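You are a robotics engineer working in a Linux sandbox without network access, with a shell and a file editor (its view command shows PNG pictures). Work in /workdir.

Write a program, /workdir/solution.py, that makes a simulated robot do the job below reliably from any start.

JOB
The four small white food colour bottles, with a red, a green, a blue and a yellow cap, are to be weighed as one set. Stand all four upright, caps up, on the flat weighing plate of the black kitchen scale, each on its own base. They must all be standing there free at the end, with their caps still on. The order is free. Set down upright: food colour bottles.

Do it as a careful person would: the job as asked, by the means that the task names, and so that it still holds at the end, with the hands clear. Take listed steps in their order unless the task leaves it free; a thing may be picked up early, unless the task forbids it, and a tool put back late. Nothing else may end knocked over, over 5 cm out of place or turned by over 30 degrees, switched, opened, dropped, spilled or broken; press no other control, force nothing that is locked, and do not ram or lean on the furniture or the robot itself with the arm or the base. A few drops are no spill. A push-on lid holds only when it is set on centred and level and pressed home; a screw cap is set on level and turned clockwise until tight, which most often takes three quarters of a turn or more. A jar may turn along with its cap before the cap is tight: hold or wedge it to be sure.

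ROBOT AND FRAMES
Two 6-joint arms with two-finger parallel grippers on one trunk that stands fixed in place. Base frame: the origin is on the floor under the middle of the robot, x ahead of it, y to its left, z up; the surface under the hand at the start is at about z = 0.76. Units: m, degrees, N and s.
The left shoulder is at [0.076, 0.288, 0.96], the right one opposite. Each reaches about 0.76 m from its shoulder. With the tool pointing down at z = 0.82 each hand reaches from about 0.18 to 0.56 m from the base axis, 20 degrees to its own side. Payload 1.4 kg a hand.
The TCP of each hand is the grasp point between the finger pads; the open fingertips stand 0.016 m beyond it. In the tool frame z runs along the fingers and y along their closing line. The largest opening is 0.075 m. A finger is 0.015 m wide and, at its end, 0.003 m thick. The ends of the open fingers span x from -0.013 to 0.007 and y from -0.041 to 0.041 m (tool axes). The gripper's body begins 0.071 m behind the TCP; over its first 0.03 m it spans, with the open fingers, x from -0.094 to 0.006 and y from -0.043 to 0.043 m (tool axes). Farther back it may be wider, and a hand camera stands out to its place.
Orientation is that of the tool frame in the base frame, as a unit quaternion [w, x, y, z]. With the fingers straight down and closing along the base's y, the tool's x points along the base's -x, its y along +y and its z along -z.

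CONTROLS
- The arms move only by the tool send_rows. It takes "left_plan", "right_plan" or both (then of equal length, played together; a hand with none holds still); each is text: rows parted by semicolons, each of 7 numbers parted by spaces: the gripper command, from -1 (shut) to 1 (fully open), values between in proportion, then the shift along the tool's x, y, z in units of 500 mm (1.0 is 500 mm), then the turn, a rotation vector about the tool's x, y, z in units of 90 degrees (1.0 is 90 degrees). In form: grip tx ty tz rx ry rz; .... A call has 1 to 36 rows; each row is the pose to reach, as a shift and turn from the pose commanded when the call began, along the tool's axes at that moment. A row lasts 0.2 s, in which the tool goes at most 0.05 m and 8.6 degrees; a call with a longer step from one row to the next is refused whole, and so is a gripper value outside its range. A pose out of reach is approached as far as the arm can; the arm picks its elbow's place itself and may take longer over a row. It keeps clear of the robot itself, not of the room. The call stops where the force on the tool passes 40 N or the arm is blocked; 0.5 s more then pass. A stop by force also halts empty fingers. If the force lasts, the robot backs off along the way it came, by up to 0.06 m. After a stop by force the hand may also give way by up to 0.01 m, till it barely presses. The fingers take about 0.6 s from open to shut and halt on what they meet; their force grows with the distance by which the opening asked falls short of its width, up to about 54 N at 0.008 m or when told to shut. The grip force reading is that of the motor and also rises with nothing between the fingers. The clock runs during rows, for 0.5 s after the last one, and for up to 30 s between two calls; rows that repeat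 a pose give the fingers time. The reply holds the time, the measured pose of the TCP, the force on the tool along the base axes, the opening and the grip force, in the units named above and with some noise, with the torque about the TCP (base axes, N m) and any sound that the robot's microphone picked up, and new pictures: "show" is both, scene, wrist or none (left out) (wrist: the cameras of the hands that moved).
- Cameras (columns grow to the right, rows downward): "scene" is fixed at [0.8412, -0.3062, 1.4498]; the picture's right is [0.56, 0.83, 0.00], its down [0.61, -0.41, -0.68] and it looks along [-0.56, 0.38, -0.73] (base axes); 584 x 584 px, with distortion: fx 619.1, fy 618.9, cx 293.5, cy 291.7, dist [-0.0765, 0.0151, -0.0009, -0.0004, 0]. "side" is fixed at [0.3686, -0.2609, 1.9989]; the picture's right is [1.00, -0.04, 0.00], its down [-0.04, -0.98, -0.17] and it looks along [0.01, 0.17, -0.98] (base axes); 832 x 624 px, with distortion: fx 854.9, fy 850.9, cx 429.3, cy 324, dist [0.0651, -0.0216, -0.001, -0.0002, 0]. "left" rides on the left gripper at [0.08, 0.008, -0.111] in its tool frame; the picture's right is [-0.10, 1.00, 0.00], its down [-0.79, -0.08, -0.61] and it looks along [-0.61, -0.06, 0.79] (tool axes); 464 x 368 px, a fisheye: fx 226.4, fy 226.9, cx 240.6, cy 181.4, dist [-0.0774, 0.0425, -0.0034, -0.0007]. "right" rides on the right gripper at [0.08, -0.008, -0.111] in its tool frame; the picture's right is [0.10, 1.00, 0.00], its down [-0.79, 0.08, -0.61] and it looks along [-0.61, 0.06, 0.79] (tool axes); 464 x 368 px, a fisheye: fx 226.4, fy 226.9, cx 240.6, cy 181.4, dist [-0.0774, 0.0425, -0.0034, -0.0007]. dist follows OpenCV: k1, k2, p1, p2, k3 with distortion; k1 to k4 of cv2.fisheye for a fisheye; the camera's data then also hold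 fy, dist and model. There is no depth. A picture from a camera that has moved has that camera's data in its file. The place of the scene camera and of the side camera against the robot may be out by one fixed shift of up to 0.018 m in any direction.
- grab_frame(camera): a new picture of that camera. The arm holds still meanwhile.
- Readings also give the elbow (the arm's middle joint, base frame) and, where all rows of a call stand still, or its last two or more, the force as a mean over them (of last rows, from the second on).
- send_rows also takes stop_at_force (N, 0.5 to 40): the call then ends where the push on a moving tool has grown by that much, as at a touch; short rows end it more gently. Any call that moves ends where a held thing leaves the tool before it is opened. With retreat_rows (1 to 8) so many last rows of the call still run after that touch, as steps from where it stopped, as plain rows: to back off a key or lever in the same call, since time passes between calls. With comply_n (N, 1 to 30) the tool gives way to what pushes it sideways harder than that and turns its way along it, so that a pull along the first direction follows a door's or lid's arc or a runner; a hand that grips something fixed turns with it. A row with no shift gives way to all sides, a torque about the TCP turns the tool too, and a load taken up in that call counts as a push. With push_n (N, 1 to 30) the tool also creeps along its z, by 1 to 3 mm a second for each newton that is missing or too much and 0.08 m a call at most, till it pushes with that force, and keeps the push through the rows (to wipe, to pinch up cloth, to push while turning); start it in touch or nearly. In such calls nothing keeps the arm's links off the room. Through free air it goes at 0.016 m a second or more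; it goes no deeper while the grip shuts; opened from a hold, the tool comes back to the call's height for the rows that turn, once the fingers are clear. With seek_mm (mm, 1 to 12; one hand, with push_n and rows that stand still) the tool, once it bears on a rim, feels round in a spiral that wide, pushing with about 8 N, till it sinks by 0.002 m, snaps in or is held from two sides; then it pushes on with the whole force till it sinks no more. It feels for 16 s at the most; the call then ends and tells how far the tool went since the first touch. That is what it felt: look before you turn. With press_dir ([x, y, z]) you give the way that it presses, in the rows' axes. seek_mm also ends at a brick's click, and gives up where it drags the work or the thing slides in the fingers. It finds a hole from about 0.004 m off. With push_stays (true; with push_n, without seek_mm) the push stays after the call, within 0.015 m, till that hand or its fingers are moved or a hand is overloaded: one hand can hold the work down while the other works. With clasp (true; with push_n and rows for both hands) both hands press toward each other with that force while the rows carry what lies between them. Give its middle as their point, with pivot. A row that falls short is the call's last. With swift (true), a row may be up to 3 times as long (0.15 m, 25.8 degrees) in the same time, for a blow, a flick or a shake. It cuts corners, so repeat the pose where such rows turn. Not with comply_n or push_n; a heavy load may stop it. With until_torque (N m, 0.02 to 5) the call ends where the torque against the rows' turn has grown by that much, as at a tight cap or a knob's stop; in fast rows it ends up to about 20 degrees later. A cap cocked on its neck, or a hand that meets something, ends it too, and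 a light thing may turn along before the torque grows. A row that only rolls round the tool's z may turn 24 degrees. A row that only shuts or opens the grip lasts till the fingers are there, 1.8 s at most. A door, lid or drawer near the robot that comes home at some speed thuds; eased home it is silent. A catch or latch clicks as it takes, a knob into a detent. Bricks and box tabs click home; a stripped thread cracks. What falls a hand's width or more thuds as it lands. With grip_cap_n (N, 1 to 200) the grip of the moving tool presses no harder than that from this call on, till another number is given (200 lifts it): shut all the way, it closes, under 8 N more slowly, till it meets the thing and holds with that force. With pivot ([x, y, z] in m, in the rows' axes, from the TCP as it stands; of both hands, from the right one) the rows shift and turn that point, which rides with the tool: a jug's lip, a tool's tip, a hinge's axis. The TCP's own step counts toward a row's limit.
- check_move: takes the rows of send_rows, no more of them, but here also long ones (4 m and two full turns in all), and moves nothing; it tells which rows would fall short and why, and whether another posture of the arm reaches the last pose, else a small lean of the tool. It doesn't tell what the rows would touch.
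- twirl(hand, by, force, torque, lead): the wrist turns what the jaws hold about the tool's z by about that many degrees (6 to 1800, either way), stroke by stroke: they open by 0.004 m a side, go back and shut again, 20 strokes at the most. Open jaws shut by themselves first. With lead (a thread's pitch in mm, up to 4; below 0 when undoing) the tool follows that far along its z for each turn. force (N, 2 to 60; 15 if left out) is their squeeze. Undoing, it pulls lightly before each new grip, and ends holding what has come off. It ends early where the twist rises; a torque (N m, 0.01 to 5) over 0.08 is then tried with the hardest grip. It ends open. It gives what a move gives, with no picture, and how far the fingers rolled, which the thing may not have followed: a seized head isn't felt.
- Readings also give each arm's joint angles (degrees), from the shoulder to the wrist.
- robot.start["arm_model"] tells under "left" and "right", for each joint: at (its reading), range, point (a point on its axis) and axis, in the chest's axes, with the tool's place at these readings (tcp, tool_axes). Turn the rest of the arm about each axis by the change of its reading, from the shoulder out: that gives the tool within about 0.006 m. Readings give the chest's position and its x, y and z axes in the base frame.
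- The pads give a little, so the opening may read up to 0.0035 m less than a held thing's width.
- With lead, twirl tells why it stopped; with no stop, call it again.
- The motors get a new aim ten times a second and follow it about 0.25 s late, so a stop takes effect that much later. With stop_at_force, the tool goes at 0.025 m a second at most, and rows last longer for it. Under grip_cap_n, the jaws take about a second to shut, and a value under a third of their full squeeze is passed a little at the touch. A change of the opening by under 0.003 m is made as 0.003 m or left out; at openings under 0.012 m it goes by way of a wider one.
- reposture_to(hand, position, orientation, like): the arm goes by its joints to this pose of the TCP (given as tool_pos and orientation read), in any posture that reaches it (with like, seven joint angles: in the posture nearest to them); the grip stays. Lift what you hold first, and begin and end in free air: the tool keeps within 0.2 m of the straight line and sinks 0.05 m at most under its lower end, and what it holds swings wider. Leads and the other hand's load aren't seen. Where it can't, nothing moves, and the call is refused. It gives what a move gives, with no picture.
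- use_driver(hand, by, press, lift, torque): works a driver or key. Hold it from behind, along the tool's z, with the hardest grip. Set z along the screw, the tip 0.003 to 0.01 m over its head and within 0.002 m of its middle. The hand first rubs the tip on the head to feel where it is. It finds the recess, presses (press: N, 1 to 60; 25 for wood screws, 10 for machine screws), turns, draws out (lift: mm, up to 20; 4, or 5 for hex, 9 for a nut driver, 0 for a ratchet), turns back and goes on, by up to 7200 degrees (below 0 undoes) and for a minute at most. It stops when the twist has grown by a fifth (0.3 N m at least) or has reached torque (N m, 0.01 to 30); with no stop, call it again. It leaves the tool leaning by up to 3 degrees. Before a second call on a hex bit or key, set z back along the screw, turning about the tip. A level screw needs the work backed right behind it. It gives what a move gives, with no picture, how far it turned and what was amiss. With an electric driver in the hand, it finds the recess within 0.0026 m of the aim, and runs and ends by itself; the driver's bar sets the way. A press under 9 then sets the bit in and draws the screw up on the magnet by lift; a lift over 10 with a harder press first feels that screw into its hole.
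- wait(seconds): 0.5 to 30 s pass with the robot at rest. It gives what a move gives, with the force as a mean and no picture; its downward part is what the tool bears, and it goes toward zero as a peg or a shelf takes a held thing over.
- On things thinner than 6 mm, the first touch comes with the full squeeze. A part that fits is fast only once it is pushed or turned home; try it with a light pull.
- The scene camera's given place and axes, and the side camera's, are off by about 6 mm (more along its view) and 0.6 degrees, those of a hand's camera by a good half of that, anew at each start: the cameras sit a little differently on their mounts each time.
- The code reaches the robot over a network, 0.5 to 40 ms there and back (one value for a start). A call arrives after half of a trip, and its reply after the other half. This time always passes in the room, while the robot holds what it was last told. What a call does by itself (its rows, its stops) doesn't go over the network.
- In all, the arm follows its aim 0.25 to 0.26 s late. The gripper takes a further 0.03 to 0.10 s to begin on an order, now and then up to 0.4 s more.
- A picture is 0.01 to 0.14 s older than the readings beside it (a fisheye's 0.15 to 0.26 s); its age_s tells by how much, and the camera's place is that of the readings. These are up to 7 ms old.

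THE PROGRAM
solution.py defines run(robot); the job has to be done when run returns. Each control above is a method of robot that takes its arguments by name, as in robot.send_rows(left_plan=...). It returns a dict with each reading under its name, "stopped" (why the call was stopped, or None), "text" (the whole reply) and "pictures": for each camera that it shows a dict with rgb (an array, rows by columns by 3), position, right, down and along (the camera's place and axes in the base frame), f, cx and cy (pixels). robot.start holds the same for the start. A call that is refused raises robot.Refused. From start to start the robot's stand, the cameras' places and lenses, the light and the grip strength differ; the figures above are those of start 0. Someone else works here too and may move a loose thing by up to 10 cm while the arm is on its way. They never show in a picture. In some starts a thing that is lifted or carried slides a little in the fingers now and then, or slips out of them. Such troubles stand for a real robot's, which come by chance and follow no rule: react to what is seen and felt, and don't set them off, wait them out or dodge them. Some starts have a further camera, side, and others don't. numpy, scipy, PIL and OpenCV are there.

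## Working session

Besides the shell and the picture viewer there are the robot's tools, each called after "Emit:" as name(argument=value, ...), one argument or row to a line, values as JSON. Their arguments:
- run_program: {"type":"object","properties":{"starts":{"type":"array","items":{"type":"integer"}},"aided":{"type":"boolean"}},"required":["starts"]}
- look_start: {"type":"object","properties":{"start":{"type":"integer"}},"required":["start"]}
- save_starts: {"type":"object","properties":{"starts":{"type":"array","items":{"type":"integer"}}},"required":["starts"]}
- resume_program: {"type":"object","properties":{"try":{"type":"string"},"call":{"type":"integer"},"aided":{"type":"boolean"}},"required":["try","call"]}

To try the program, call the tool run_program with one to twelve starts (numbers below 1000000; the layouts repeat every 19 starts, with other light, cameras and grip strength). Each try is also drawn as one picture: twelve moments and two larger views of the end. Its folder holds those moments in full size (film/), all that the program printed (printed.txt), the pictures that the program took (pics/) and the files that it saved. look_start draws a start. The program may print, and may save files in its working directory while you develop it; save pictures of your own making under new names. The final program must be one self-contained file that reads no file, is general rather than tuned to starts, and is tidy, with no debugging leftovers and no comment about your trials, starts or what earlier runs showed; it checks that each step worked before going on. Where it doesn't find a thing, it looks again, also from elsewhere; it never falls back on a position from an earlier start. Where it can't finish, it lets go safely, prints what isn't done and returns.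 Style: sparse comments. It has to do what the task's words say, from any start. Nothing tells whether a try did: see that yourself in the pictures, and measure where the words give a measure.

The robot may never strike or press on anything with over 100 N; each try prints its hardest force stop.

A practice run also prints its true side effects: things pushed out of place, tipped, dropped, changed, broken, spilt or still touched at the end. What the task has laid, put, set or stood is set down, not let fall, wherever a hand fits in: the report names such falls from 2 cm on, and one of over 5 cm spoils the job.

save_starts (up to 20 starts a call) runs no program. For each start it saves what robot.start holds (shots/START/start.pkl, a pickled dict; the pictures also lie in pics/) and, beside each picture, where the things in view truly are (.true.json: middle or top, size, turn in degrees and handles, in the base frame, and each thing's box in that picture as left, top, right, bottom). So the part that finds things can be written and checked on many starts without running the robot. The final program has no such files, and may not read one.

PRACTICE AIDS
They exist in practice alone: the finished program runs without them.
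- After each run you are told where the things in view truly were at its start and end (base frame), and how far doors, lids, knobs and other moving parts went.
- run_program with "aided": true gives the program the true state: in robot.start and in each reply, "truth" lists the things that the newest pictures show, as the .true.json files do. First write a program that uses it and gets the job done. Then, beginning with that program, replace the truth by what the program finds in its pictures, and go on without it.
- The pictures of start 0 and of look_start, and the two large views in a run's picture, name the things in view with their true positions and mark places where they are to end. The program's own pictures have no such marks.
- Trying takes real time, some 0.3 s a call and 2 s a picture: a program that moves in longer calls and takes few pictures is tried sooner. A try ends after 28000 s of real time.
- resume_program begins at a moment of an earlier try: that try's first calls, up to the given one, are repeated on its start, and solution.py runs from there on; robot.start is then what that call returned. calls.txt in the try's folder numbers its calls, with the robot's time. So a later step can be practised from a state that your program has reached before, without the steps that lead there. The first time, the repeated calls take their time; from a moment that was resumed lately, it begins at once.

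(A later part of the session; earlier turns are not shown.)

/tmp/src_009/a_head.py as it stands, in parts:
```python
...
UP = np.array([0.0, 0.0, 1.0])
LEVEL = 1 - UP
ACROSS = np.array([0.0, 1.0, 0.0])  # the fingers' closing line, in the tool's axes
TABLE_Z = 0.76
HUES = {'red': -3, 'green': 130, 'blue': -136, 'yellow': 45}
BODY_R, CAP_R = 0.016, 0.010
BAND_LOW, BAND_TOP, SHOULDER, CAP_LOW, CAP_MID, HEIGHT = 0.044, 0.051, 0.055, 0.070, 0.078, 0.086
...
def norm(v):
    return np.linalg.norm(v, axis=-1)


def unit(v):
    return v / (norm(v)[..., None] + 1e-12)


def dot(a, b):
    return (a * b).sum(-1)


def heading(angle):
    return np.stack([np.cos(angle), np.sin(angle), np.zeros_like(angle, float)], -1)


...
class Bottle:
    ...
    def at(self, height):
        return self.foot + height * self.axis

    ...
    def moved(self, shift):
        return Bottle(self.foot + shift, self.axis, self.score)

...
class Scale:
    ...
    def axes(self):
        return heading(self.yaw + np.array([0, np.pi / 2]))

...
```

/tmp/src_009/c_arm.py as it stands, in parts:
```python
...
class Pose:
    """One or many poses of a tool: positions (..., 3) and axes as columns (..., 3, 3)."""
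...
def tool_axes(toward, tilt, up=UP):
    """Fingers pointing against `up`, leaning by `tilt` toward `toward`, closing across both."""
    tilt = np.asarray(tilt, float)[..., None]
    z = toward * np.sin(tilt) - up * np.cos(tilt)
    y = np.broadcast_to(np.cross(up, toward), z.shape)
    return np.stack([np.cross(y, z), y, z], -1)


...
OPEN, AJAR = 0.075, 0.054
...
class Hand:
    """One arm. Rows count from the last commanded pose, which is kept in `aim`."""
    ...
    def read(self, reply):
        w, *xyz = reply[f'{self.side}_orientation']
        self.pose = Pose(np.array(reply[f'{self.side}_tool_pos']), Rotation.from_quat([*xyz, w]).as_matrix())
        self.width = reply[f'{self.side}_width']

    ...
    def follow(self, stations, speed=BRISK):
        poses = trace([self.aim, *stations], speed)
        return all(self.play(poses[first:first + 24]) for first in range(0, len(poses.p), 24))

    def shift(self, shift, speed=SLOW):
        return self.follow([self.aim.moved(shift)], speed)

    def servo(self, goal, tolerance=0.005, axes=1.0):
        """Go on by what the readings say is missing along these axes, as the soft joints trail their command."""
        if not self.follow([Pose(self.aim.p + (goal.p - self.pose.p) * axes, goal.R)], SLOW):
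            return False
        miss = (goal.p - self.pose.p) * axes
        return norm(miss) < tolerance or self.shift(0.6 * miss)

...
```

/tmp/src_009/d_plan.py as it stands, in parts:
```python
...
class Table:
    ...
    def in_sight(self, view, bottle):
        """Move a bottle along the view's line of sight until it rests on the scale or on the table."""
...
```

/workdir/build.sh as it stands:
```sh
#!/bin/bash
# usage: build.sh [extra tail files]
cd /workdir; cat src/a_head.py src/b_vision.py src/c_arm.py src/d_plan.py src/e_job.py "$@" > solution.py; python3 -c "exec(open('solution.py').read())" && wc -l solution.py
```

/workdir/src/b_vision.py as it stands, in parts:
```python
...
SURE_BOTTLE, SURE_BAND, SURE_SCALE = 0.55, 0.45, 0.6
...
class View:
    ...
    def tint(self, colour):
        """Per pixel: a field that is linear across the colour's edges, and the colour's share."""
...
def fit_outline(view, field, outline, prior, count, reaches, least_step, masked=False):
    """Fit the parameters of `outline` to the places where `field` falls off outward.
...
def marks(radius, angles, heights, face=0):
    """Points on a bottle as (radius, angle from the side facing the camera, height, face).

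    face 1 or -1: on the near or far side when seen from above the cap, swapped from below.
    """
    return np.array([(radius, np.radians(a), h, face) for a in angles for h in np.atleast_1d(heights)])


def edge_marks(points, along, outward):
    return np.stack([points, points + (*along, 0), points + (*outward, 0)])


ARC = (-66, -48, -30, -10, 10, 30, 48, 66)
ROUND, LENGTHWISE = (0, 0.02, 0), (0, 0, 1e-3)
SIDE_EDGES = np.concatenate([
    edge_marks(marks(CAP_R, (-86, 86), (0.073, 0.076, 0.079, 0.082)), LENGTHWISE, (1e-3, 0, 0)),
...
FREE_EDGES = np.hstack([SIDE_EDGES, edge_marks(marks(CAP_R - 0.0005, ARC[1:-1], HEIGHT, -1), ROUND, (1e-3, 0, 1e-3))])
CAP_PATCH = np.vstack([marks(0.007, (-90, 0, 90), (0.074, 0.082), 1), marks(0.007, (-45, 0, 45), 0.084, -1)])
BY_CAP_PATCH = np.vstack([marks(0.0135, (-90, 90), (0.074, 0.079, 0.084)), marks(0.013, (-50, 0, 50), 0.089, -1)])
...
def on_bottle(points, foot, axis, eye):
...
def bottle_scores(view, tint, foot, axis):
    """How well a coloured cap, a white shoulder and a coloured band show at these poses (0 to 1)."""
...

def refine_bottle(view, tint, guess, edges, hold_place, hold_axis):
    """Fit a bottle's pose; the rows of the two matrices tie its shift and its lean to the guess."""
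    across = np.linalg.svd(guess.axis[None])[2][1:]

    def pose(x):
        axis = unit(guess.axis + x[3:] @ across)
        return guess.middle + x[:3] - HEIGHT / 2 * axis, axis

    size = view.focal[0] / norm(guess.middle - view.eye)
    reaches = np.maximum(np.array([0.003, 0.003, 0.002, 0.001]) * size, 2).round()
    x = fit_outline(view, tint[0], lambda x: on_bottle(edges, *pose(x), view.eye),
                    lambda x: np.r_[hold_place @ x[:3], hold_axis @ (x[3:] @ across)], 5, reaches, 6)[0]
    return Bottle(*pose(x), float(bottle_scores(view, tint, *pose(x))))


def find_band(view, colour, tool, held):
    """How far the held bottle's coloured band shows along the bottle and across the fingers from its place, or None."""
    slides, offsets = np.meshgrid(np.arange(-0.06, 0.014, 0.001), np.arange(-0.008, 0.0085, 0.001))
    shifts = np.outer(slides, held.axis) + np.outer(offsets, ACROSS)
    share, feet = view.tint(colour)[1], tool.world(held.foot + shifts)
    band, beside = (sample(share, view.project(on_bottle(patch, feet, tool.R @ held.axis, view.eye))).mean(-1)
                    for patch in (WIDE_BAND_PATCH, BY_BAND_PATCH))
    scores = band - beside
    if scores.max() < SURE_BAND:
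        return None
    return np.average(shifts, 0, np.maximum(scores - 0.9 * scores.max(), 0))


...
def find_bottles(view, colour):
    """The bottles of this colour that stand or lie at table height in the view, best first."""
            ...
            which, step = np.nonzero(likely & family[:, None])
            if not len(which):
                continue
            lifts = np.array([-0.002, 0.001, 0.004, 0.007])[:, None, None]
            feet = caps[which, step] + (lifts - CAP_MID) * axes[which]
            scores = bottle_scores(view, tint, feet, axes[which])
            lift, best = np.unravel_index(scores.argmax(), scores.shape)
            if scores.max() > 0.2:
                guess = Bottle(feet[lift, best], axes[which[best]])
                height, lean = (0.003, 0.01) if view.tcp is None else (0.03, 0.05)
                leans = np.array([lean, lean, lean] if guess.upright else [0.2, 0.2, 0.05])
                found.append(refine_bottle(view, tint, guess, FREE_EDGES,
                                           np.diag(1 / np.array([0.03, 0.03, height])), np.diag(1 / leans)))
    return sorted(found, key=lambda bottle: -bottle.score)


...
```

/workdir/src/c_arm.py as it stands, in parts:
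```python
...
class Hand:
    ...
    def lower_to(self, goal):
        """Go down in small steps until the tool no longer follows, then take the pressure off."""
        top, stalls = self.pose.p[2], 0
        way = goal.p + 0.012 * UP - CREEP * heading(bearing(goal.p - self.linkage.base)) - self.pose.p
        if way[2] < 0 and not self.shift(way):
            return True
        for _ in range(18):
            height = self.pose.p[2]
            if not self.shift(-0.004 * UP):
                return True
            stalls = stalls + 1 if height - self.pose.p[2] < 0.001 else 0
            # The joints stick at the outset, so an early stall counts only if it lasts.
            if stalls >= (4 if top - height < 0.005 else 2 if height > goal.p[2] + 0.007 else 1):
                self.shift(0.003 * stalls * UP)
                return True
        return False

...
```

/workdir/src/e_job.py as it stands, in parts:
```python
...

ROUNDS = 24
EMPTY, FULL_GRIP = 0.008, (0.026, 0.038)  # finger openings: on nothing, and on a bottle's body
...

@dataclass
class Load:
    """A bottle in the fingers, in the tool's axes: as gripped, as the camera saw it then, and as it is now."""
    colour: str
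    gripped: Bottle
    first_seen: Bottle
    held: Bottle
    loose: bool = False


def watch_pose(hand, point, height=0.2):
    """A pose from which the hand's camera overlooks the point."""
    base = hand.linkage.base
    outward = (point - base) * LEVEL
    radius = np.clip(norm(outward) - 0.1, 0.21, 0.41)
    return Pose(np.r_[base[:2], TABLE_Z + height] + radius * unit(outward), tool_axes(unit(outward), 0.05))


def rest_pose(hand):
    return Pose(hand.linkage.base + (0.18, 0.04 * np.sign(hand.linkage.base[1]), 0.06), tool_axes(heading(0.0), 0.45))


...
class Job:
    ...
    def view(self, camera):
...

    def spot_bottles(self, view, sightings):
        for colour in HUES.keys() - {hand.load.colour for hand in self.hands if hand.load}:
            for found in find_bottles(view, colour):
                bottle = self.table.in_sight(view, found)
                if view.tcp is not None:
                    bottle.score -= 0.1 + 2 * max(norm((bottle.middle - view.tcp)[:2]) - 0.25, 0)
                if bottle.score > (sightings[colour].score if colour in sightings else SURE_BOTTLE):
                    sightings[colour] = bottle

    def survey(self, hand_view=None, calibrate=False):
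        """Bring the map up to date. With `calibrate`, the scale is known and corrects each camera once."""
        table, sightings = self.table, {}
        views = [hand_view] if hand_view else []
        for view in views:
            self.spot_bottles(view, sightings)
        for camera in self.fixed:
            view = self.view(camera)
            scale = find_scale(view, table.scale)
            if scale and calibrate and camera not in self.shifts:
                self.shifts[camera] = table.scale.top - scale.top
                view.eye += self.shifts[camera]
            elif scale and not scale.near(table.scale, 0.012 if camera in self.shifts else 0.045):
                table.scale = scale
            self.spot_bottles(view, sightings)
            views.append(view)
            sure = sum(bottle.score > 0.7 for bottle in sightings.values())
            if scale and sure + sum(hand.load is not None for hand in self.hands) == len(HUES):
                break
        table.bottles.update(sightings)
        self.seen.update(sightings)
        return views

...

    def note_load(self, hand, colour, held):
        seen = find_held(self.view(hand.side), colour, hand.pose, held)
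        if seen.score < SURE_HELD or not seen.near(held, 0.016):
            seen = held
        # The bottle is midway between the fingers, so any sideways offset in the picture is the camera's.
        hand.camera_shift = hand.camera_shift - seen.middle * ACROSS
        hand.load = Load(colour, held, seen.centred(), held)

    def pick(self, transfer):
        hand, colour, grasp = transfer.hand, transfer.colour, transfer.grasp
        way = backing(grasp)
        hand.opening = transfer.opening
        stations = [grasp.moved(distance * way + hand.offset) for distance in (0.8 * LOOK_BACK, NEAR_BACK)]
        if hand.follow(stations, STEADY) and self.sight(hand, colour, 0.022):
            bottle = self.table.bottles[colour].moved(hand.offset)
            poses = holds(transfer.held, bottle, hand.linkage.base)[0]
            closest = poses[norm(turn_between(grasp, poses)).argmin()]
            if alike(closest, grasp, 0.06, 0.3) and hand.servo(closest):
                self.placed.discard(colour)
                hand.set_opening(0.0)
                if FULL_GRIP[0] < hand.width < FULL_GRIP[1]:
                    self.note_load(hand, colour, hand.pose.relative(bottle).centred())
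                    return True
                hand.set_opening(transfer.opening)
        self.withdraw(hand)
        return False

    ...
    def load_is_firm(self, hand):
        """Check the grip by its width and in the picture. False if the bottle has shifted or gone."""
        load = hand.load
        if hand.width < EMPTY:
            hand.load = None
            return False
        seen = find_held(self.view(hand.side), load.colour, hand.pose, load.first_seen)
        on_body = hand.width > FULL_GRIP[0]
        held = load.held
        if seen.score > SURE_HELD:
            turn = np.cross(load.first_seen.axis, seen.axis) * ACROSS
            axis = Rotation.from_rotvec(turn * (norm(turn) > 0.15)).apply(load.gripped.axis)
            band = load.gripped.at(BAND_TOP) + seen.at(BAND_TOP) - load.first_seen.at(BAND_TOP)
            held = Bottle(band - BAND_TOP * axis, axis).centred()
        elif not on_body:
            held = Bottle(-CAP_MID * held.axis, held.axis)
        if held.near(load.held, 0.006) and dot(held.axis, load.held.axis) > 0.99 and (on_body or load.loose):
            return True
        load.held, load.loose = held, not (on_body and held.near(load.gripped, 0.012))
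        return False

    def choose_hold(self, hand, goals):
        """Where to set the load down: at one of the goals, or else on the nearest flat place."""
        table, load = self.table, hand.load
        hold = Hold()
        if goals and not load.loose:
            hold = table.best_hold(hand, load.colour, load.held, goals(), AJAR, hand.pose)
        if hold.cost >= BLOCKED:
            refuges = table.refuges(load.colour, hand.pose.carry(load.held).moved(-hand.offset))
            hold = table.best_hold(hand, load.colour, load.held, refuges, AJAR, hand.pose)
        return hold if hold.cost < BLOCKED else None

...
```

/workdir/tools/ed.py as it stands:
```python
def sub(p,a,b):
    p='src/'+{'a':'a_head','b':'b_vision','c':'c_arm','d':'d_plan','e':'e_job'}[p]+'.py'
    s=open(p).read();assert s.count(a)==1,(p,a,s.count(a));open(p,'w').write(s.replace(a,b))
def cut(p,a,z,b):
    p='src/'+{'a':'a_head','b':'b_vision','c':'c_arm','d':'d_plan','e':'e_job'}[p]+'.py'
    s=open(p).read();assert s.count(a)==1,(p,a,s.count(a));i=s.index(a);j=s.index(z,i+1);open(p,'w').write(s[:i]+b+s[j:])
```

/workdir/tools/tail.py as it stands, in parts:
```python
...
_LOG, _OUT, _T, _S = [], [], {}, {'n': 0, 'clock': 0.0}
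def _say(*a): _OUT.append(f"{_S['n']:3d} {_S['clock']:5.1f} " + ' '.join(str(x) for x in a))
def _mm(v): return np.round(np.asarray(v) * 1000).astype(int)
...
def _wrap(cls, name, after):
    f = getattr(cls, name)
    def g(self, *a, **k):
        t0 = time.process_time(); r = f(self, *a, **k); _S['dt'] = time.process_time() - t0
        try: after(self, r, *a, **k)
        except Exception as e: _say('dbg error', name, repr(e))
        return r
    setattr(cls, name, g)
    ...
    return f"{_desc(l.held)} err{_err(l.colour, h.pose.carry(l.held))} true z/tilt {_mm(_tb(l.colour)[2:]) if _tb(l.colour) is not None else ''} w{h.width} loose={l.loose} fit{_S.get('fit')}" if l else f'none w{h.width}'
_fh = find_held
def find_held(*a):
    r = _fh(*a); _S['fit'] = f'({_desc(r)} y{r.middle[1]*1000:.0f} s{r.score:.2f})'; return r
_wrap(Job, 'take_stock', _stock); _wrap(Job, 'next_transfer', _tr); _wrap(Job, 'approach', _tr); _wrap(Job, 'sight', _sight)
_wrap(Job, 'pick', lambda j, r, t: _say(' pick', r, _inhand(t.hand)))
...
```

```bash
cd /workdir && python3 - <<'E'
exec(open('tools/ed.py').read())
cut('e','@dataclass\nclass Load','def watch_pose','''@dataclass
class Load:
    """A bottle in the fingers: how it was gripped (in the tool's axes) and how far it has slid since."""
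    colour: str
    gripped: Bottle
    first_band: np.ndarray
    slide: float = 0.0
    loose: bool = False

    @property
    def held(self):
        return self.gripped.moved(self.slide * self.gripped.axis)


''')
cut('e','    def note_load','    def pick','''    def note_load(self, hand, colour, held):
        band = find_band(self.view(hand.side), colour, hand.pose, held)
        if band is not None:
            # The bottle is midway between the fingers, so any sideways offset in the picture is the camera's.
            hand.camera_shift = hand.camera_shift - band * ACROSS
        hand.load = Load(colour, held, band)

''')
cut('e','        seen = find_held(self.view(hand.side), load.colour','    def choose_hold','''        on_body = hand.width > FULL_GRIP[0]
        band = find_band(self.view(hand.side), load.colour, hand.pose, load.gripped)
        if band is not None and load.first_band is not None:
            slide = dot(band - load.first_band, load.gripped.axis)
        else:
            slide = load.slide if on_body else -dot(load.gripped.at(CAP_MID), load.gripped.axis)
        if abs(slide - load.slide) < 0.005 and (on_body or load.loose):
            return True
        load.slide, load.loose = slide, not on_body or abs(slide) > 0.012
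        return False

''')
cut('b','SIDE_EDGES = ','CAP_PATCH = np','''BOTTLE_EDGES = np.hstack([
    edge_marks(marks(CAP_R, (-86, 86), (0.073, 0.076, 0.079, 0.082)), LENGTHWISE, (1e-3, 0, 0)),
    edge_marks(marks(CAP_R - 0.0005, ARC[1:-1], HEIGHT, -1), ROUND, (1e-3, 0, 1e-3)),
    edge_marks(marks(BODY_R, (-85, 85), (0.046, 0.0475, 0.049)), LENGTHWISE, (1e-3, 0, 0)),
    edge_marks(marks(BODY_R, ARC, BAND_TOP), ROUND, (0, 0, 1e-3)),
    edge_marks(marks(BODY_R, ARC, BAND_LOW), ROUND, (0, 0, -1e-3))])
''')
cut('b','def refine_bottle','def find_band','''def refine_bottle(view, tint, guess):
    """Fit a bottle's pose. A hand's camera may be off by more than a fixed one, in height and in tilt."""
    height, lean = (0.003, 0.01) if view.tcp is None else (0.03, 0.05)
    spread = np.r_[0.03, 0.03, height, (lean, lean, lean) if guess.upright else (0.2, 0.2, 0.05)]
    across = np.linalg.svd(guess.axis[None])[2][1:]

    def pose(x):
        axis = unit(guess.axis + x[3:] @ across)
        return guess.middle + x[:3] - HEIGHT / 2 * axis, axis

    size = view.focal[0] / norm(guess.middle - view.eye)
    reaches = np.maximum(np.array([0.003, 0.003, 0.002, 0.001]) * size, 2).round()
    x = fit_outline(view, tint[0], lambda x: on_bottle(BOTTLE_EDGES, *pose(x), view.eye),
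                    lambda x: np.r_[x[:3], x[3:] @ across] / spread, 5, reaches, 6)[0]
    return Bottle(*pose(x), float(bottle_scores(view, tint, *pose(x))))


''')
cut('b','                guess = Bottle(feet[lift, best], axes[which[best]])','    return sorted(found','''                found.append(refine_bottle(view, tint, Bottle(feet[lift, best], axes[which[best]])))
''')
sub('c','''            if stalls >= (4 if top - height < 0.005 else 2 if height > goal.p[2] + 0.007 else 1):
''','''            early = top - height < 0.005 or height > goal.p[2] + 0.012
            if stalls >= (4 if early else 2 if height > goal.p[2] + 0.005 else 1):
''')
E
python3 - <<'E'
s=open('/workdir/tools/tail.py').read()
a=s.index('_fh = find_held');b=s.index("_wrap(Job, 'take_stock'")
s=s[:a]+'''_fb = find_band
def find_band(*a):
    r = _fb(*a); _S['fit'] = None if r is None else _mm(r); return r
'''+s[b:]
open('/workdir/tools/tail.py','w').write(s)
E
grep -B6 -A8 STOP runs/009_start13/debug.txt | cut -c1-180; sed -n '108,120p' runs/009_start13/calls.txt | cut -c1-220
```

```text
105 121.7  down {'g': [46, 27, 0], 'y': [-29, -36, 0], 'b': [45, -33, 0]}
108 124.9 stock scale [8 5] 0 s0.90 {'scene': [2, -5]} r[ 6 19]s1.00 g[4 5]s0.79m12 b[4 7]s0.90m13 y[ 6 10]s0.93m23
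108 124.9 plan red right 0.18 t18 h33 w0.075 slots [316  59 801] 0.1s
111 128.7  sight True red offset [-3  4 -1] err [ 3 22 -1] [316  59 801] s0.84
111 128.7 plan red right 0.10 t18 h33 w0.075 slots [316  59 801] 1.0s
113 131.5  sight True red offset [-7  1  2] err [-1 19  2] [316  59 801] s0.91
115 136.4   !! STOP stopped in row 1 (right hand): the held thing left the tool; the commanded pose is now the measured one []
116 136.4  pick True t19 h33 err[ 0 21  1] true z/tilt [802   0] w0.0288 loose=False fit(t19 h33 y0 s0.67)
119 139.3  firm True t19 h33 err[-1 21  1] true z/tilt [842   1] w0.0286 loose=False fit(t18 h33 y-0 s0.67)
119 139.3  hold 0.13 [ 391 -121  819]
121 141.4  firm True t19 h33 err[ 4 16 -1] true z/tilt [846   1] w0.0286 loose=False fit(t19 h34 y-0 s0.67)
123 143.6  firm True t19 h33 err[ 4 14 -3] true z/tilt [846   1] w0.0286 loose=False fit(t19 h33 y-0 s0.67)
125 143.6  align [-2  7  2]
136 155.2  touch True off [-1  1 -4] dz [-1.9 -4.8 -3.4 -4.  -1.4 -0.3  0.2] t19 h33 err[ 4 16 -4] true z/tilt [820   1] w0.0283 loose=False fit(t19 h33 y-0 s0.67)
139 160.1  down {'g': [46, 27, 0], 'y': [-29, -36, 0], 'b': [45, -33, 0], 'r': [-35, 31, 0]}
108 125.4 s grab_frame
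109 128.7 s send_rows
110 128.8 s grab_frame
111 129.6 s grab_frame
112 131.5 s send_rows
113 131.5 s grab_frame
114 133.7 s send_rows
115 136.4 s send_rows
116 136.4 s grab_frame
117 138.3 s send_rows
118 139.3 s send_rows
119 139.3 s grab_frame
120 141.4 s send_rows
```

```bash
cd /workdir && python3 - <<'E'
exec(open('tools/ed.py').read())
cut('e','    def spot_bottles','    def survey','''    def spot_bottles(self, view, sightings, trust=1.0):
        for colour in HUES.keys() - {hand.load.colour for hand in self.hands if hand.load}:
            for found in find_bottles(view, colour):
                bottle = self.table.in_sight(view, found)
                if view.tcp is not None:
                    bottle.score -= 0.1 + 2 * max(norm((bottle.middle - view.tcp)[:2]) - 0.25, 0)
                bottle.score = SURE_BOTTLE + trust * (bottle.score - SURE_BOTTLE)
                if bottle.score > (sightings[colour].score if colour in sightings else SURE_BOTTLE):
                    sightings[colour] = bottle

''')
sub('e','''            self.spot_bottles(view, sightings)
            views.append(view)''','''            self.spot_bottles(view, sightings, trust=1.0 if camera in self.shifts else 0.3)
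            views.append(view)''')
sub('e','ROUNDS = 24','ROUNDS = 20')
E
cat > tools/pre_knock.py <<'E'


def prelude(tap):
    T = {t['name'].split()[0]: np.array(t['centre']) for t in tap.start['truth'] if 'bottle' in t['name']}
    seed = int(abs(tap.start['right_contact_force'][0] * 1000 + tap.start['right_tool_pos'][0] * 1e4 + tap.start['left_tool_pos'][1] * 1e4))
    rng = np.random.default_rng(seed)
    hand = Hand(tap, 'right'); home = hand.aim
    left = Hand(tap, 'left'); left.follow([rest_pose(left)])
    for colour in rng.permutation(list(T))[:1]:
        ang = rng.uniform(-np.pi, np.pi); d = heading(ang); p = T[colour] * LEVEL
        out = unit((p - hand.linkage.base) * LEVEL); r = norm((p - hand.linkage.base) * LEVEL)
        R = tool_axes(out, np.clip((r - 0.35) * 3.5, 0.2, 0.8))
        tip = R @ np.array([-0.003, 0, 0.012])
        a = Pose(p - 0.045 * d + (TABLE_Z + 0.076) * UP - tip, R)
        hand.opening = 0.0
        hand.follow([Pose(a.p * LEVEL + 0.93 * UP, R), a.moved(0.02 * UP)]); hand.servo(a)
        hand.shift(0.068 * d); hand.shift(0.08 * UP)
        _say('PRELUDE knocked', colour, round(np.degrees(ang)))
    hand.opening = OPEN
    hand.follow([home]); r = tap.wait(seconds=2)
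    tap.start = {**tap.start, **{k: v for k, v in r.items() if k not in ('pictures', 'truth')}}
E
./build.sh tools/tail.py tools/pre_knock.py
```

```text
1440 solution.py
```

Emit:
run_program(
  starts=[0,2,4,10,16,21],
  aided=true,
)

```text
start 0: the program ran to its end; ended at 140 s after 126 calls; force stops 0; side effects: colour yellow tipped; picture: runs/010_start0/film.png
truly, at the start (base frame, m): red food colour bottle middle [0.36, 0.04, 0.801], turned -90.0 degrees; kitchen scale pan top [0.468, -0.16, 0.778], turned -90.0 degrees; green food colour bottle middle [0.49, 0.08, 0.801], turned -90.0 degrees; blue food colour bottle middle [0.63, 0.04, 0.801], turned -90.0 degrees; yellow food colour bottle middle [0.63, -0.07, 0.801], turned -90.0 degrees; lid middle [0.36, 0.04, 0.838], turned -90.0 degrees; lid middle [0.49, 0.08, 0.838], turned -90.0 degrees; kitchen scale tare button middle [0.364, -0.215, 0.779], slid to -0.0 (shut 0.0, open 0.002); kitchen scale middle [0.45, -0.16, 0.769], turned -90.0 degrees; lid middle [0.63, 0.04, 0.838], turned -90.0 degrees; lid middle [0.63, -0.07, 0.838], turned -90.0 degrees
truly, at the end (base frame, m): red food colour bottle middle [0.434, -0.193, 0.819], turned -90.0 degrees; kitchen scale pan top [0.468, -0.16, 0.778], turned -90.0 degrees; green food colour bottle middle [0.509, -0.126, 0.819], turned -139.0 degrees; blue food colour bottle middle [0.517, -0.197, 0.819], turned -95.0 degrees; yellow food colour bottle middle [0.669, -0.124, 0.776], turned 78.0 degrees; lid middle [0.434, -0.193, 0.856], turned -90.0 degrees; kitchen scale tare button middle [0.364, -0.215, 0.779], slid to -0.0 (shut 0.0, open 0.002); lid middle [0.517, -0.197, 0.856], turned -95.0 degrees; kitchen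 scale middle [0.45, -0.16, 0.769], turned -90.0 degrees; lid middle [0.509, -0.126, 0.856], turned -139.0 degrees
truly, parts that move: kitchen scale tare button slides from 0 (shut) to 2 (open) mm: -0 at the start, -0 to -0 on the way, -0 at the end; dial turns from 0 (shut) to 355 (open) degrees: 0 at the start, 0 to 0 on the way, 0 at the end; white mixer whisk turns from 0 (shut) to 360 (open) degrees: 0 at the start, 0 to 0 on the way, 0 at the end
Not done: not standing on the weighing plate: yellow.

start 2: the program ran to its end; ended at 187 s after 161 calls; force stops 0; side effects: colour red tipped; picture: runs/010_start2/film.png
truly, at the start (base frame, m): red food colour bottle middle [0.31, 0.04, 0.801], turned -90.0 degrees; kitchen scale pan top [0.418, -0.16, 0.778], turned -90.0 degrees; green food colour bottle middle [0.44, 0.08, 0.801], turned -90.0 degrees; blue food colour bottle middle [0.58, 0.04, 0.801], turned -90.0 degrees; yellow food colour bottle middle [0.58, -0.07, 0.801], turned -90.0 degrees; lid middle [0.31, 0.04, 0.838], turned -90.0 degrees; lid middle [0.44, 0.08, 0.838], turned -90.0 degrees; kitchen scale tare button middle [0.314, -0.215, 0.779], slid to -0.0 (shut 0.0, open 0.002); kitchen scale middle [0.4, -0.16, 0.769], turned -90.0 degrees; lid middle [0.58, 0.04, 0.838], turned -90.0 degrees; lid middle [0.58, -0.07, 0.838], turned -90.0 degrees; sponge middle [0.66, -0.22, 0.776]; dial middle [0.749, -0.055, 0.808], turned to 0.0 degrees (shut 0.0, open 355.0)
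truly, at the end (base frame, m): red food colour bottle middle [0.271, 0.077, 0.776], turned -123.0 degrees; kitchen scale pan top [0.418, -0.16, 0.778], turned -90.0 degrees; green food colour bottle middle [0.36, -0.189, 0.819], turned -101.0 degrees; blue food colour bottle middle [0.417, -0.198, 0.819], turned -64.0 degrees; yellow food colour bottle middle [0.421, -0.126, 0.819], turned -88.0 degrees; lid middle [0.36, -0.189, 0.856], turned -101.0 degrees; lid middle [0.417, -0.198, 0.856], turned -64.0 degrees; kitchen scale tare button middle [0.314, -0.215, 0.779], slid to -0.0 (shut 0.0, open 0.002); lid middle [0.421, -0.126, 0.856], turned -88.0 degrees; lid middle [0.24, 0.097, 0.776], turned -123.0 degrees; kitchen scale middle [0.4, -0.16, 0.769], turned -90.0 degrees; clamshell lid middle [0.534, 0.675, 1.026], turned to 180.0 degrees (shut 0.0, open 180.0)
truly, parts that move: kitchen scale tare button slides from 0 (shut) to 2 (open) mm: -0 at the start, -0 to -0 on the way, -0 at the end; dial turns from 0 (shut) to 355 (open) degrees: 0 at the start, 0 to 0 on the way, 0 at the end; clamshell lid turns from 0 (shut) to 180 (open) degrees: 180 at the start, 180 to 180 on the way, 180 at the end; white mixer planetary hub turns from 0 (shut) to 360 (open) degrees: -0 at the start, -0 to -0 on the way, -0 at the end; white mixer whisk turns from 0 (shut) to 360 (open) degrees: 0 at the start, 0 to 0 on the way, 0 at the end
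Not done: not standing on the weighing plate: red.

start 4: the program ran to its end; ended at 165 s after 146 calls; force stops 0; side effects: colour yellow tipped; picture: runs/010_start4/film.png
truly, at the start (base frame, m): red food colour bottle middle [0.26, -0.01, 0.801], turned -90.0 degrees; kitchen scale pan top [0.368, -0.21, 0.778], turned -90.0 degrees; green food colour bottle middle [0.39, 0.03, 0.801], turned -90.0 degrees; blue food colour bottle middle [0.53, -0.01, 0.801], turned -90.0 degrees; yellow food colour bottle middle [0.53, -0.12, 0.801], turned -90.0 degrees; lid middle [0.26, -0.01, 0.838], turned -90.0 degrees; lid middle [0.39, 0.03, 0.838], turned -90.0 degrees; kitchen scale tare button middle [0.264, -0.265, 0.779], slid to -0.0 (shut 0.0, open 0.002); kitchen scale middle [0.35, -0.21, 0.769], turned -90.0 degrees; lid middle [0.53, -0.01, 0.838], turned -90.0 degrees; lid middle [0.53, -0.12, 0.838], turned -90.0 degrees; sponge middle [0.61, -0.27, 0.776]
truly, at the end (base frame, m): red food colour bottle middle [0.329, -0.247, 0.819], turned -105.0 degrees; kitchen scale pan top [0.368, -0.21, 0.778], turned -90.0 degrees; green food colour bottle middle [0.404, -0.176, 0.819], turned -86.0 degrees; blue food colour bottle middle [0.405, -0.248, 0.819], turned -101.0 degrees; yellow food colour bottle middle [0.591, -0.075, 0.776], turned 171.0 degrees; lid middle [0.329, -0.247, 0.856], turned -105.0 degrees; lid middle [0.405, -0.248, 0.856], turned -101.0 degrees; kitchen scale tare button middle [0.264, -0.265, 0.779], slid to -0.0 (shut 0.0, open 0.002); lid middle [0.404, -0.176, 0.856], turned -86.0 degrees; kitchen scale middle [0.35, -0.21, 0.769], turned -90.0 degrees; clamshell lid middle [0.484, 0.625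, 1.026], turned to 180.0 degrees (shut 0.0, open 180.0); paper gift bag middle [0.49, 0.631, 0.894]; piping template sheet middle [0.507, 0.634, 0.897], its own corners [[0.472, 0.717, 0.76], [0.539, 0.55, 0.76], [0.531, 0.547, 1.036], [0.464, 0.714, 1.036]], 15% lying open
truly, parts that move: kitchen scale tare button slides from 0 (shut) to 2 (open) mm: -0 at the start, -0 to -0 on the way, -0 at the end; dial turns from 0 (shut) to 355 (open) degrees: 0 at the start, 0 to 0 on the way, 0 at the end; clamshell lid turns from 0 (shut) to 180 (open) degrees: 180 at the start, 180 to 180 on the way, 180 at the end; white mixer planetary hub turns from 0 (shut) to 360 (open) degrees: -0 at the start, -0 to -0 on the way, -0 at the end; white mixer whisk turns from 0 (shut) to 360 (open) degrees: 0 at the start, 0 to 0 on the way, 0 at the end
Not done: not standing on the weighing plate: yellow.

start 10: the program ran to its end; ended at 490 s after 326 calls; force stops 0; side effects: none; picture: runs/010_start10/film.png
truly, at the start (base frame, m): red food colour bottle middle [0.26, -0.01, 0.801], turned -90.0 degrees; kitchen scale pan top [0.368, -0.21, 0.778], turned -90.0 degrees; green food colour bottle middle [0.39, 0.03, 0.801], turned -90.0 degrees; blue food colour bottle middle [0.53, -0.01, 0.801], turned -90.0 degrees; yellow food colour bottle middle [0.53, -0.12, 0.801], turned -90.0 degrees; lid middle [0.39, 0.03, 0.838], turned -90.0 degrees; lid middle [0.26, -0.01, 0.838], turned -90.0 degrees; kitchen scale tare button middle [0.264, -0.265, 0.779], slid to -0.0 (shut 0.0, open 0.002); kitchen scale middle [0.35, -0.21, 0.769], turned -90.0 degrees; lid middle [0.53, -0.01, 0.838], turned -90.0 degrees; lid middle [0.53, -0.12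, 0.838], turned -90.0 degrees; sponge middle [0.61, -0.27, 0.776]; dial middle [0.699, -0.105, 0.808], turned to 0.0 degrees (shut 0.0, open 355.0); kitchen timer middle [0.699, -0.105, 0.777], turned -90.0 degrees
truly, at the end (base frame, m): red food colour bottle middle [0.337, -0.174, 0.819], turned -113.0 degrees; kitchen scale pan top [0.368, -0.21, 0.778], turned -90.0 degrees; green food colour bottle middle [0.33, -0.247, 0.819], turned -110.0 degrees; blue food colour bottle middle [0.403, -0.247, 0.819], turned -97.0 degrees; yellow food colour bottle middle [0.406, -0.173, 0.819], turned -76.0 degrees; lid middle [0.33, -0.247, 0.856], turned -110.0 degrees; lid middle [0.403, -0.247, 0.856], turned -97.0 degrees; lid middle [0.337, -0.174, 0.856], turned -113.0 degrees; kitchen scale tare button middle [0.264, -0.265, 0.779], slid to -0.0 (shut 0.0, open 0.002); lid middle [0.406, -0.173, 0.856], turned -76.0 degrees; kitchen scale middle [0.35, -0.21, 0.769], turned -90.0 degrees; clamshell lid middle [0.484, 0.625, 1.026], turned to 180.0 degrees (shut 0.0, open 180.0); paper gift bag middle [0.49, 0.631, 0.894]; piping template sheet middle [0.507, 0.634, 0.897], its own corners [[0.472, 0.717, 0.76], [0.539, 0.55, 0.76], [0.531, 0.547, 1.036], [0.464, 0.714, 1.036]], 15% lying open; sponge middle [0.61, -0.27, 0.776]
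truly, parts that move: kitchen scale tare button slides from 0 (shut) to 2 (open) mm: -0 at the start, -0 to -0 on the way, -0 at the end; dial turns from 0 (shut) to 355 (open) degrees: 0 at the start, 0 to 0 on the way, 0 at the end; clamshell lid turns from 0 (shut) to 180 (open) degrees: 180 at the start, 180 to 180 on the way, 180 at the end; white mixer planetary hub turns from 0 (shut) to 360 (open) degrees: -0 at the start, -0 to -0 on the way, -0 at the end; white mixer whisk turns from 0 (shut) to 360 (open) degrees: 0 at the start, 0 to 0 on the way, 0 at the end
Done: all four bottles stand on the weighing plate.

start 16: the program ran to its end; ended at 216 s after 190 calls; force stops 0; side effects: none; picture: runs/010_start16/film.png
truly, at the start (base frame, m): red food colour bottle middle [0.31, 0.04, 0.801], turned -90.0 degrees; kitchen scale pan top [0.418, -0.16, 0.778], turned -90.0 degrees; green food colour bottle middle [0.44, 0.08, 0.801], turned -90.0 degrees; blue food colour bottle middle [0.58, 0.04, 0.801], turned -90.0 degrees; yellow food colour bottle middle [0.58, -0.07, 0.801], turned -90.0 degrees; lid middle [0.31, 0.04, 0.838], turned -90.0 degrees; lid middle [0.44, 0.08, 0.838], turned -90.0 degrees; kitchen scale tare button middle [0.314, -0.215, 0.779], slid to -0.0 (shut 0.0, open 0.002); kitchen scale middle [0.4, -0.16, 0.769], turned -90.0 degrees; lid middle [0.58, 0.04, 0.838], turned -90.0 degrees; lid middle [0.58, -0.07, 0.838], turned -90.0 degrees; sponge middle [0.66, -0.22, 0.776]
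truly, at the end (base frame, m): red food colour bottle middle [0.386, -0.193, 0.819], turned -114.0 degrees; kitchen scale pan top [0.418, -0.16, 0.778], turned -90.0 degrees; green food colour bottle middle [0.383, -0.12, 0.819], turned -14.0 degrees; blue food colour bottle middle [0.462, -0.122, 0.819], turned -114.0 degrees; yellow food colour bottle middle [0.459, -0.195, 0.819], turned -83.0 degrees; lid middle [0.386, -0.193, 0.856], turned -114.0 degrees; kitchen scale tare button middle [0.314, -0.215, 0.779], slid to -0.0 (shut 0.0, open 0.002); lid middle [0.459, -0.195, 0.856], turned -83.0 degrees; lid middle [0.383, -0.12, 0.856], turned -14.0 degrees; kitchen scale middle [0.4, -0.16, 0.769], turned -90.0 degrees; lid middle [0.462, -0.122, 0.856], turned -114.0 degrees; clamshell lid middle [0.533, 0.675, 1.026], turned to 180.0 degrees (shut 0.0, open 180.0)
truly, parts that move: kitchen scale tare button slides from 0 (shut) to 2 (open) mm: -0 at the start, -0 to -0 on the way, -0 at the end; dial turns from 0 (shut) to 355 (open) degrees: 0 at the start, 0 to 0 on the way, 0 at the end; white mixer whisk turns from 0 (shut) to 360 (open) degrees: 0 at the start, 0 to 0 on the way, 0 at the end; clamshell lid turns from 0 (shut) to 180 (open) degrees: 180 at the start, 180 to 180 on the way, 180 at the end; white mixer planetary hub turns from 0 (shut) to 360 (open) degrees: -0 at the start, -0 to -0 on the way, -0 at the end
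Done: all four bottles stand on the weighing plate.

start 21: the program ran to its end; ended at 162 s after 148 calls; force stops 0; side effects: none; picture: runs/010_start21/film.png
truly, at the start (base frame, m): red food colour bottle middle [0.31, 0.04, 0.801], turned -90.0 degrees; kitchen scale pan top [0.418, -0.16, 0.778], turned -90.0 degrees; green food colour bottle middle [0.44, 0.08, 0.801], turned -90.0 degrees; blue food colour bottle middle [0.58, 0.04, 0.801], turned -90.0 degrees; yellow food colour bottle middle [0.58, -0.07, 0.801], turned -90.0 degrees; lid middle [0.44, 0.08, 0.838], turned -90.0 degrees; lid middle [0.31, 0.04, 0.838], turned -90.0 degrees; kitchen scale tare button middle [0.314, -0.215, 0.779], slid to -0.0 (shut 0.0, open 0.002); kitchen scale middle [0.4, -0.16, 0.769], turned -90.0 degrees; lid middle [0.58, 0.04, 0.838], turned -90.0 degrees; lid middle [0.58, -0.07, 0.838], turned -90.0 degrees; sponge middle [0.66, -0.22, 0.776]
truly, at the end (base frame, m): red food colour bottle middle [0.385, -0.127, 0.819], turned -98.0 degrees; kitchen scale pan top [0.418, -0.16, 0.778], turned -90.0 degrees; green food colour bottle middle [0.385, -0.2, 0.819], turned -88.0 degrees; blue food colour bottle middle [0.462, -0.122, 0.819], turned -115.0 degrees; yellow food colour bottle middle [0.464, -0.193, 0.819], turned -84.0 degrees; lid middle [0.385, -0.2, 0.856], turned -88.0 degrees; kitchen scale tare button middle [0.314, -0.215, 0.779], slid to -0.0 (shut 0.0, open 0.002); lid middle [0.385, -0.127, 0.856], turned -98.0 degrees; lid middle [0.464, -0.193, 0.856], turned -84.0 degrees; kitchen scale middle [0.4, -0.16, 0.769], turned -90.0 degrees; lid middle [0.462, -0.122, 0.856], turned -115.0 degrees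; clamshell lid middle [0.534, 0.675, 1.026], turned to 180.0 degrees (shut 0.0, open 180.0)
truly, parts that move: kitchen scale tare button slides from 0 (shut) to 2 (open) mm: -0 at the start, -0 to -0 on the way, -0 at the end; dial turns from 0 (shut) to 355 (open) degrees: 0 at the start, 0 to 0 on the way, 0 at the end; white mixer whisk turns from 0 (shut) to 360 (open) degrees: 0 at the start, 0 to 0 on the way, 0 at the end; clamshell lid turns from 0 (shut) to 180 (open) degrees: 180 at the start, 180 to 180 on the way, 180 at the end; white mixer planetary hub turns from 0 (shut) to 360 (open) degrees: -0 at the start, -0 to -0 on the way, -0 at the end
Done: all four bottles stand on the weighing plate.
```

```bash
cd /workdir && for s in 0 2 4 16 21; do echo == $s; grep -E "PRELUDE|plan|MOVED|STOP|False" runs/010_start$s/debug.txt | grep -v "loose=False" | cut -c1-150 | head -16; done; echo == 10;  grep -vE "firm True|route" runs/010_start10/debug.txt | cut -c1-170 | head -60
```

```text
== 0
  4  10.1   !! MOVED ['yellow', 'food'] [630 -70 801   0] -> [ 671 -115  776   90]
  5  12.4   !! MOVED ['yellow', 'food'] [ 671 -115  776   90] -> [ 669 -124  776   90]
  5  12.4 PRELUDE knocked yellow -12
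 13  23.1 plan blue right 0.15 t48 h33 w0.075 slots [632  26 801] 0.1s
 17  27.4 plan blue right 0.15 t48 h33 w0.075 slots [632  26 801] 1.0s
 50  61.8 plan green right 0.14 t35 h33 w0.075 slots [493  65 801] 0.2s
 54  66.4 plan green right 0.14 t35 h33 w0.075 slots [493  65 801] 1.0s
 87  99.4 plan red right 0.00 t18 h33 w0.075 slots [365  24 801] 0.2s
 91 103.5 plan red right 0.00 t18 h33 w0.075 slots [365  24 801] 1.0s
123 135.9 plan None 0.1s
126 139.6 plan None 0.1s
== 2
  4   9.6   !! MOVED ['red', 'food'] [310  40 801   0] -> [271  77 776  90]
  5  11.9 PRELUDE knocked red 159
 13  22.3 plan blue right 0.09 t42 h33 w0.075 slots [589  33 801] 1.7s
 17  27.9 plan blue right 0.09 t42 h33 w0.075 slots [589  33 801] 1.7s
 52  65.7 plan yellow right 0.22 t42 h33 w0.075 slots [588 -77 801] 2.0s
 56  71.0 plan yellow right 0.09 t42 h33 w0.075 slots [588 -77 801] 2.6s
 89 107.2 plan blue right 0.25 t27 h33 w0.075 slots [ 464 -199  819] 1.6s
 93 112.5 plan blue right 0.25 t27 h33 w0.075 slots [ 464 -199  819] 1.9s
121 141.8 plan green right 0.01 t27 h33 w0.075 slots [449  73 801] 1.4s
125 146.7 plan green right 0.01 t27 h33 w0.075 slots [449  73 801] 1.6s
158 182.2 plan None 1.7s
161 186.6 plan None 1.6s
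== 4
  4   9.3   !! MOVED ['yellow', 'food'] [ 530 -120  801    0] -> [577 -73 776  90]
  5  11.7   !! MOVED ['yellow', 'food'] [577 -73 776  90] -> [591 -75 776  90]
  5  11.7 PRELUDE knocked yellow 71
 12  21.1 plan blue right 0.33 t27 h33 w0.075 spots [544 -12 801] 0.3s
 16  25.5 plan blue right 0.32 t27 h33 w0.075 spots [527 -29 801] 1.9s
 45  57.8 plan blue right 0.00 t18 h33 w0.075 slots [479 -45 801] 0.2s
 49  61.7 plan blue right 0.01 t18 h33 w0.075 slots [464 -61 801] 1.9s
 78  92.1 plan green right 0.05 t8 h33 w0.075 slots [402  28 801] 0.3s
 82  96.0 plan green right 0.09 t8 h33 w0.075 slots [389  11 801] 2.0s
112 127.7 plan red right 0.00 t18 h33 w0.075 slots [269 -12 801] 0.2s
115 131.0 plan red right 0.00 t18 h33 w0.075 slots [269 -12 801] 0.6s
144 161.3 plan None 0.2s
146 164.6 plan None 0.1s
== 16
  4   9.8   !! MOVED ['green', 'food'] [440  80 801   0] -> [403 118 776  90]
  5  12.1 PRELUDE knocked green 126
 13  21.9 plan green left 4.73 t-45 h34 w0.075 spots [407 117 776]L122 1.3s
 18  29.8 plan green left 1.43 t-45 h34 w0.075 spots [407 117 776]L122 2.1s
 49  69.2 plan yellow right 0.02 t27 h33 w0.075 slots [584 -68 801] 0.0s
 53  72.8 plan yellow right 0.01 t27 h33 w0.075 slots [584 -68 801] 1.3s
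 84 104.9 plan blue right 0.17 t42 h33 w0.075 slots [583  45 801] 0.1s
 88 108.9 plan blue right 0.17 t42 h33 w0.075 slots [582  45 801] 0.8s
120 141.5 plan red right 0.00 t18 h33 w0.075 slots [304  46 801] 0.0s
123 144.8 plan red right 0.00 t18 h33 w0.075 slots [304  46 801] 0.6s
153 175.3 plan green right 0.23 t27 h33 w0.075 slots [285 186 801] 0.1s
156 179.5 plan green right 0.23 t27 h33 w0.075 slots [285 185 801] 0.7s
188 213.1 plan None 0.0s
190 215.9 plan None 0.0s
== 21
  4   9.5   !! MOVED ['green', 'food'] [440  80 801   0] -> [436  82 803   7]
  5  11.8   !! MOVED ['green', 'food'] [436  82 803   7] -> [440  80 801   0]
  5  11.8 PRELUDE knocked green -86
 13  22.8 plan yellow right 0.01 t27 h33 w0.075 slots [580 -77 801] 0.0s
 17  26.4 plan yellow right 0.01 t27 h33 w0.075 slots [580 -77 801] 1.3s
 49  58.8 plan blue right 0.20 t42 h33 w0.075 slots [578  34 801] 0.1s
 52  63.0 plan blue right 0.20 t42 h33 w0.075 slots [578  34 801] 0.4s
 82  93.0 plan green right 0.01 t27 h33 w0.075 slots [438  73 801] 0.0s
 85  96.7 plan green right 0.01 t27 h33 w0.075 slots [438  73 801] 0.4s
115 128.0 plan red right 0.11 t18 h33 w0.075 slots [308  32 801] 0.1s
118 131.3 plan red right 0.11 t18 h33 w0.075 slots [308  32 801] 0.6s
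146 159.2 plan None 0.0s
148 161.9 plan None 0.0s
== 10
  4   9.6   !! MOVED ['red', 'food'] [260 -10 801   0] -> [295  25 776  90]
  5  12.0 PRELUDE knocked red 24
 12  21.4 stock scale [6 1] 2 s0.94 {'scene': [-6, 5]} r[ 4 -7]Ls1.00 g[ 3 -7]s0.96 b[ 0 -7]s0.87 y[ 0 -5]s0.87
 12  21.4 plan red left 8.03 t-55 h42 w0.075 spots [299  18 776]L32 1.5s
 17  32.9  sight True red offset [-11   9   3] err [-7  2  3] [299  18 776]L31 s1.00
 17  32.9 plan None 1.9s
 22  43.2 stock scale [6 1] 2 s0.94 {'scene': [-6, 5]} r[ 4 -7]Ls1.00 g[ 3 -7]s0.96 b[ 0 -7]s0.87 y[ 0 -5]s0.87
 22  43.2 plan red left 8.14 t-55 h42 w0.075 spots [299  18 776]L32 1.5s
 27  54.8  sight True red offset [-11   9   3] err [-7  2  3] [299  18 776]L31 s1.00
 27  54.8 plan None 1.5s
 32  64.9 stock scale [6 1] 2 s0.94 {'scene': [-6, 5]} r[ 4 -7]Ls1.00 g[ 3 -7]s0.96 b[ 0 -7]s0.87 y[ 0 -5]s0.87
 32  64.9 plan red left 8.18 t-55 h42 w0.075 spots [299  18 776]L32 1.5s
 37  76.5  sight True red offset [-11  10   3] err [-7  2  3] [299  17 776]L31 s1.00
 37  76.5 plan None 2.2s
 42  87.1 stock scale [6 1] 2 s0.94 {'scene': [-6, 5]} r[ 4 -7]Ls1.00 g[ 3 -7]s0.96 b[ 0 -7]s0.87 y[ 0 -5]s0.88
 42  87.1 plan red left 8.01 t-55 h42 w0.075 spots [299  18 776]L32 1.6s
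 47  98.8  sight True red offset [-11   9   3] err [-7  2  3] [299  18 776]L31 s1.00
 47  98.8 plan None 1.9s
 52 109.2 stock scale [6 1] 2 s0.94 {'scene': [-6, 5]} r[ 4 -7]Ls1.00 g[ 3 -7]s0.96 b[ 0 -7]s0.87 y[ 0 -5]s0.88
 52 109.2 plan red left 7.97 t-55 h42 w0.075 spots [299  18 776]L32 1.5s
 57 120.8  sight True red offset [-11   9   3] err [-7  2  3] [299  18 776]L31 s1.00
 57 120.8 plan None 2.0s
 62 131.2 stock scale [6 1] 2 s0.94 {'scene': [-6, 5]} r[ 4 -7]Ls1.00 g[ 3 -7]s0.96 b[ 0 -7]s0.86 y[ 0 -5]s0.87
 62 131.2 plan red left 8.06 t-55 h42 w0.075 spots [299  18 776]L32 1.1s
 67 142.3  sight True red offset [-11   9   3] err [-7  2  3] [299  18 776]L31 s1.00
 67 142.3 plan None 1.5s
 72 152.2 stock scale [6 1] 2 s0.94 {'scene': [-6, 5]} r[ 4 -7]Ls1.00 g[ 3 -7]s0.96 b[ 0 -7]s0.87 y[ 0 -5]s0.87
 72 152.2 plan red left 8.27 t-55 h42 w0.075 spots [299  18 776]L32 1.6s
 77 163.9  sight True red offset [-10  10   3] err [-6  2  3] [299  18 776]L31 s1.00
 77 163.9 plan None 2.0s
 82 174.4 stock scale [6 1] 2 s0.94 {'scene': [-6, 5]} r[ 4 -7]Ls1.00 g[ 3 -7]s0.96 b[ 0 -7]s0.87 y[ 0 -5]s0.87
 82 174.4 plan red left 8.22 t-55 h42 w0.075 spots [299  18 776]L32 1.0s
 87 185.4  sight True red offset [-11   9   3] err [-7  2  3] [299  18 776]L31 s1.00
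 87 185.4 plan None 2.1s
 92 195.8 stock scale [6 1] 2 s0.94 {'scene': [-6, 5]} r[ 4 -7]Ls1.00 g[ 3 -7]s0.96 b[ 0 -7]s0.87 y[ 0 -5]s0.88
 92 195.8 plan red left 8.11 t-55 h42 w0.075 spots [299  18 776]L32 1.5s
 97 207.4  sight True red offset [-11  10   3] err [-7  2  3] [299  18 776]L32 s1.00
 97 207.4 plan red left 5.06 t-55 h42 w0.075 spots [299  18 776]L32 2.2s
 99 211.1  sight True red offset [-10   9   2] err [-6  2  2] [299  18 776]L31 s1.00
102 215.9  pick True t-55 h39 err[-5 -1  2] true z/tilt [776  90] w0.0304 loose=False fit[ 3 -3 -2]
105 218.7  hold 1.23 [281   7 776]L31
117 229.8  touch True off [ 1 -2  0] dz [-5.1 -3.8 -4.1 -3.6 -2.7 -0.2  0.2] t-55 h39 err[-2 -1  2] true z/tilt [776  90] w0.0304 loose=False fit[ 3  0 -2]
120 234.2  down {'r': [-92, 225, 91]}
125 242.8 stock scale [6 1] 2 s0.94 {'scene': [-6, 5]} r[ 5 -7]Ls1.00 g[ 3 -7]s0.96 b[ 0 -7]s0.87 y[ 0 -5]s0.88
125 242.8 plan red left 7.07 t-55 h42 w0.075 spots [281   8 776]L32 1.7s
130 254.5  sight True red offset [-10   7   2] err [-6  1  2] [281   8 776]L31 s1.00
130 254.5 plan red left 4.02 t-55 h42 w0.075 spots [281   8 776]L31 2.1s
132 258.2  sight True red offset [-9  7  1] err [-4  1  1] [281   8 776]L30 s1.00
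135 263.0  pick True t-55 h41 err[-3  0  1] true z/tilt [776  90] w0.0304 loose=False fit[1 0 0]
138 265.8  hold 1.05 [256  13 776]L30
150 277.0  touch True off [ 0 -1  0] dz [-3.8 -3.9 -4.2 -4.4 -2.1 -0.1  0.1] t-55 h41 err[-2  1  1] true z/tilt [776  91] w0.0304 loose=False fit[ 1  0 -1]
153 281.9  down {'r': [-119, 229, 91]}
158 290.9 stock scale [6 1] 2 s0.94 {'scene': [-6, 5]} r[ 5 -7]Ls1.00 g[ 3 -7]s0.96 b[ 0 -7]s0.87 y[ 0 -5]s0.88
158 290.9 plan red left 6.80 t-55 h42 w0.075 spots [254  12 776]L30 2.2s
163 303.5  sight True red offset [-11   7   2] err [-6  0  2] [254  12 776]L29 s1.00
163 303.5 plan red left 3.67 t-55 h42 w0.075 spots [254  12 776]L29 2.4s
165 307.6  sight True red offset [-10   8   1] err [-4  1  1] [254  12 776]L29 s1.00
168 312.4  pick True t-55 h42 err[-4 -1  1] true z/tilt [776  90] w0.0304 loose=False fit[ 2  0 -1]
171 315.2  hold 3.77 [300 180 801]
185 329.2  touch True off [-2  2  5] dz [  0.6 -29.4  -3.7  -4.   -1.5   0.    0.1] t-55 h42 err[2 1 0] true z/tilt [807   3] w0.0304 loose=False fitNone
```

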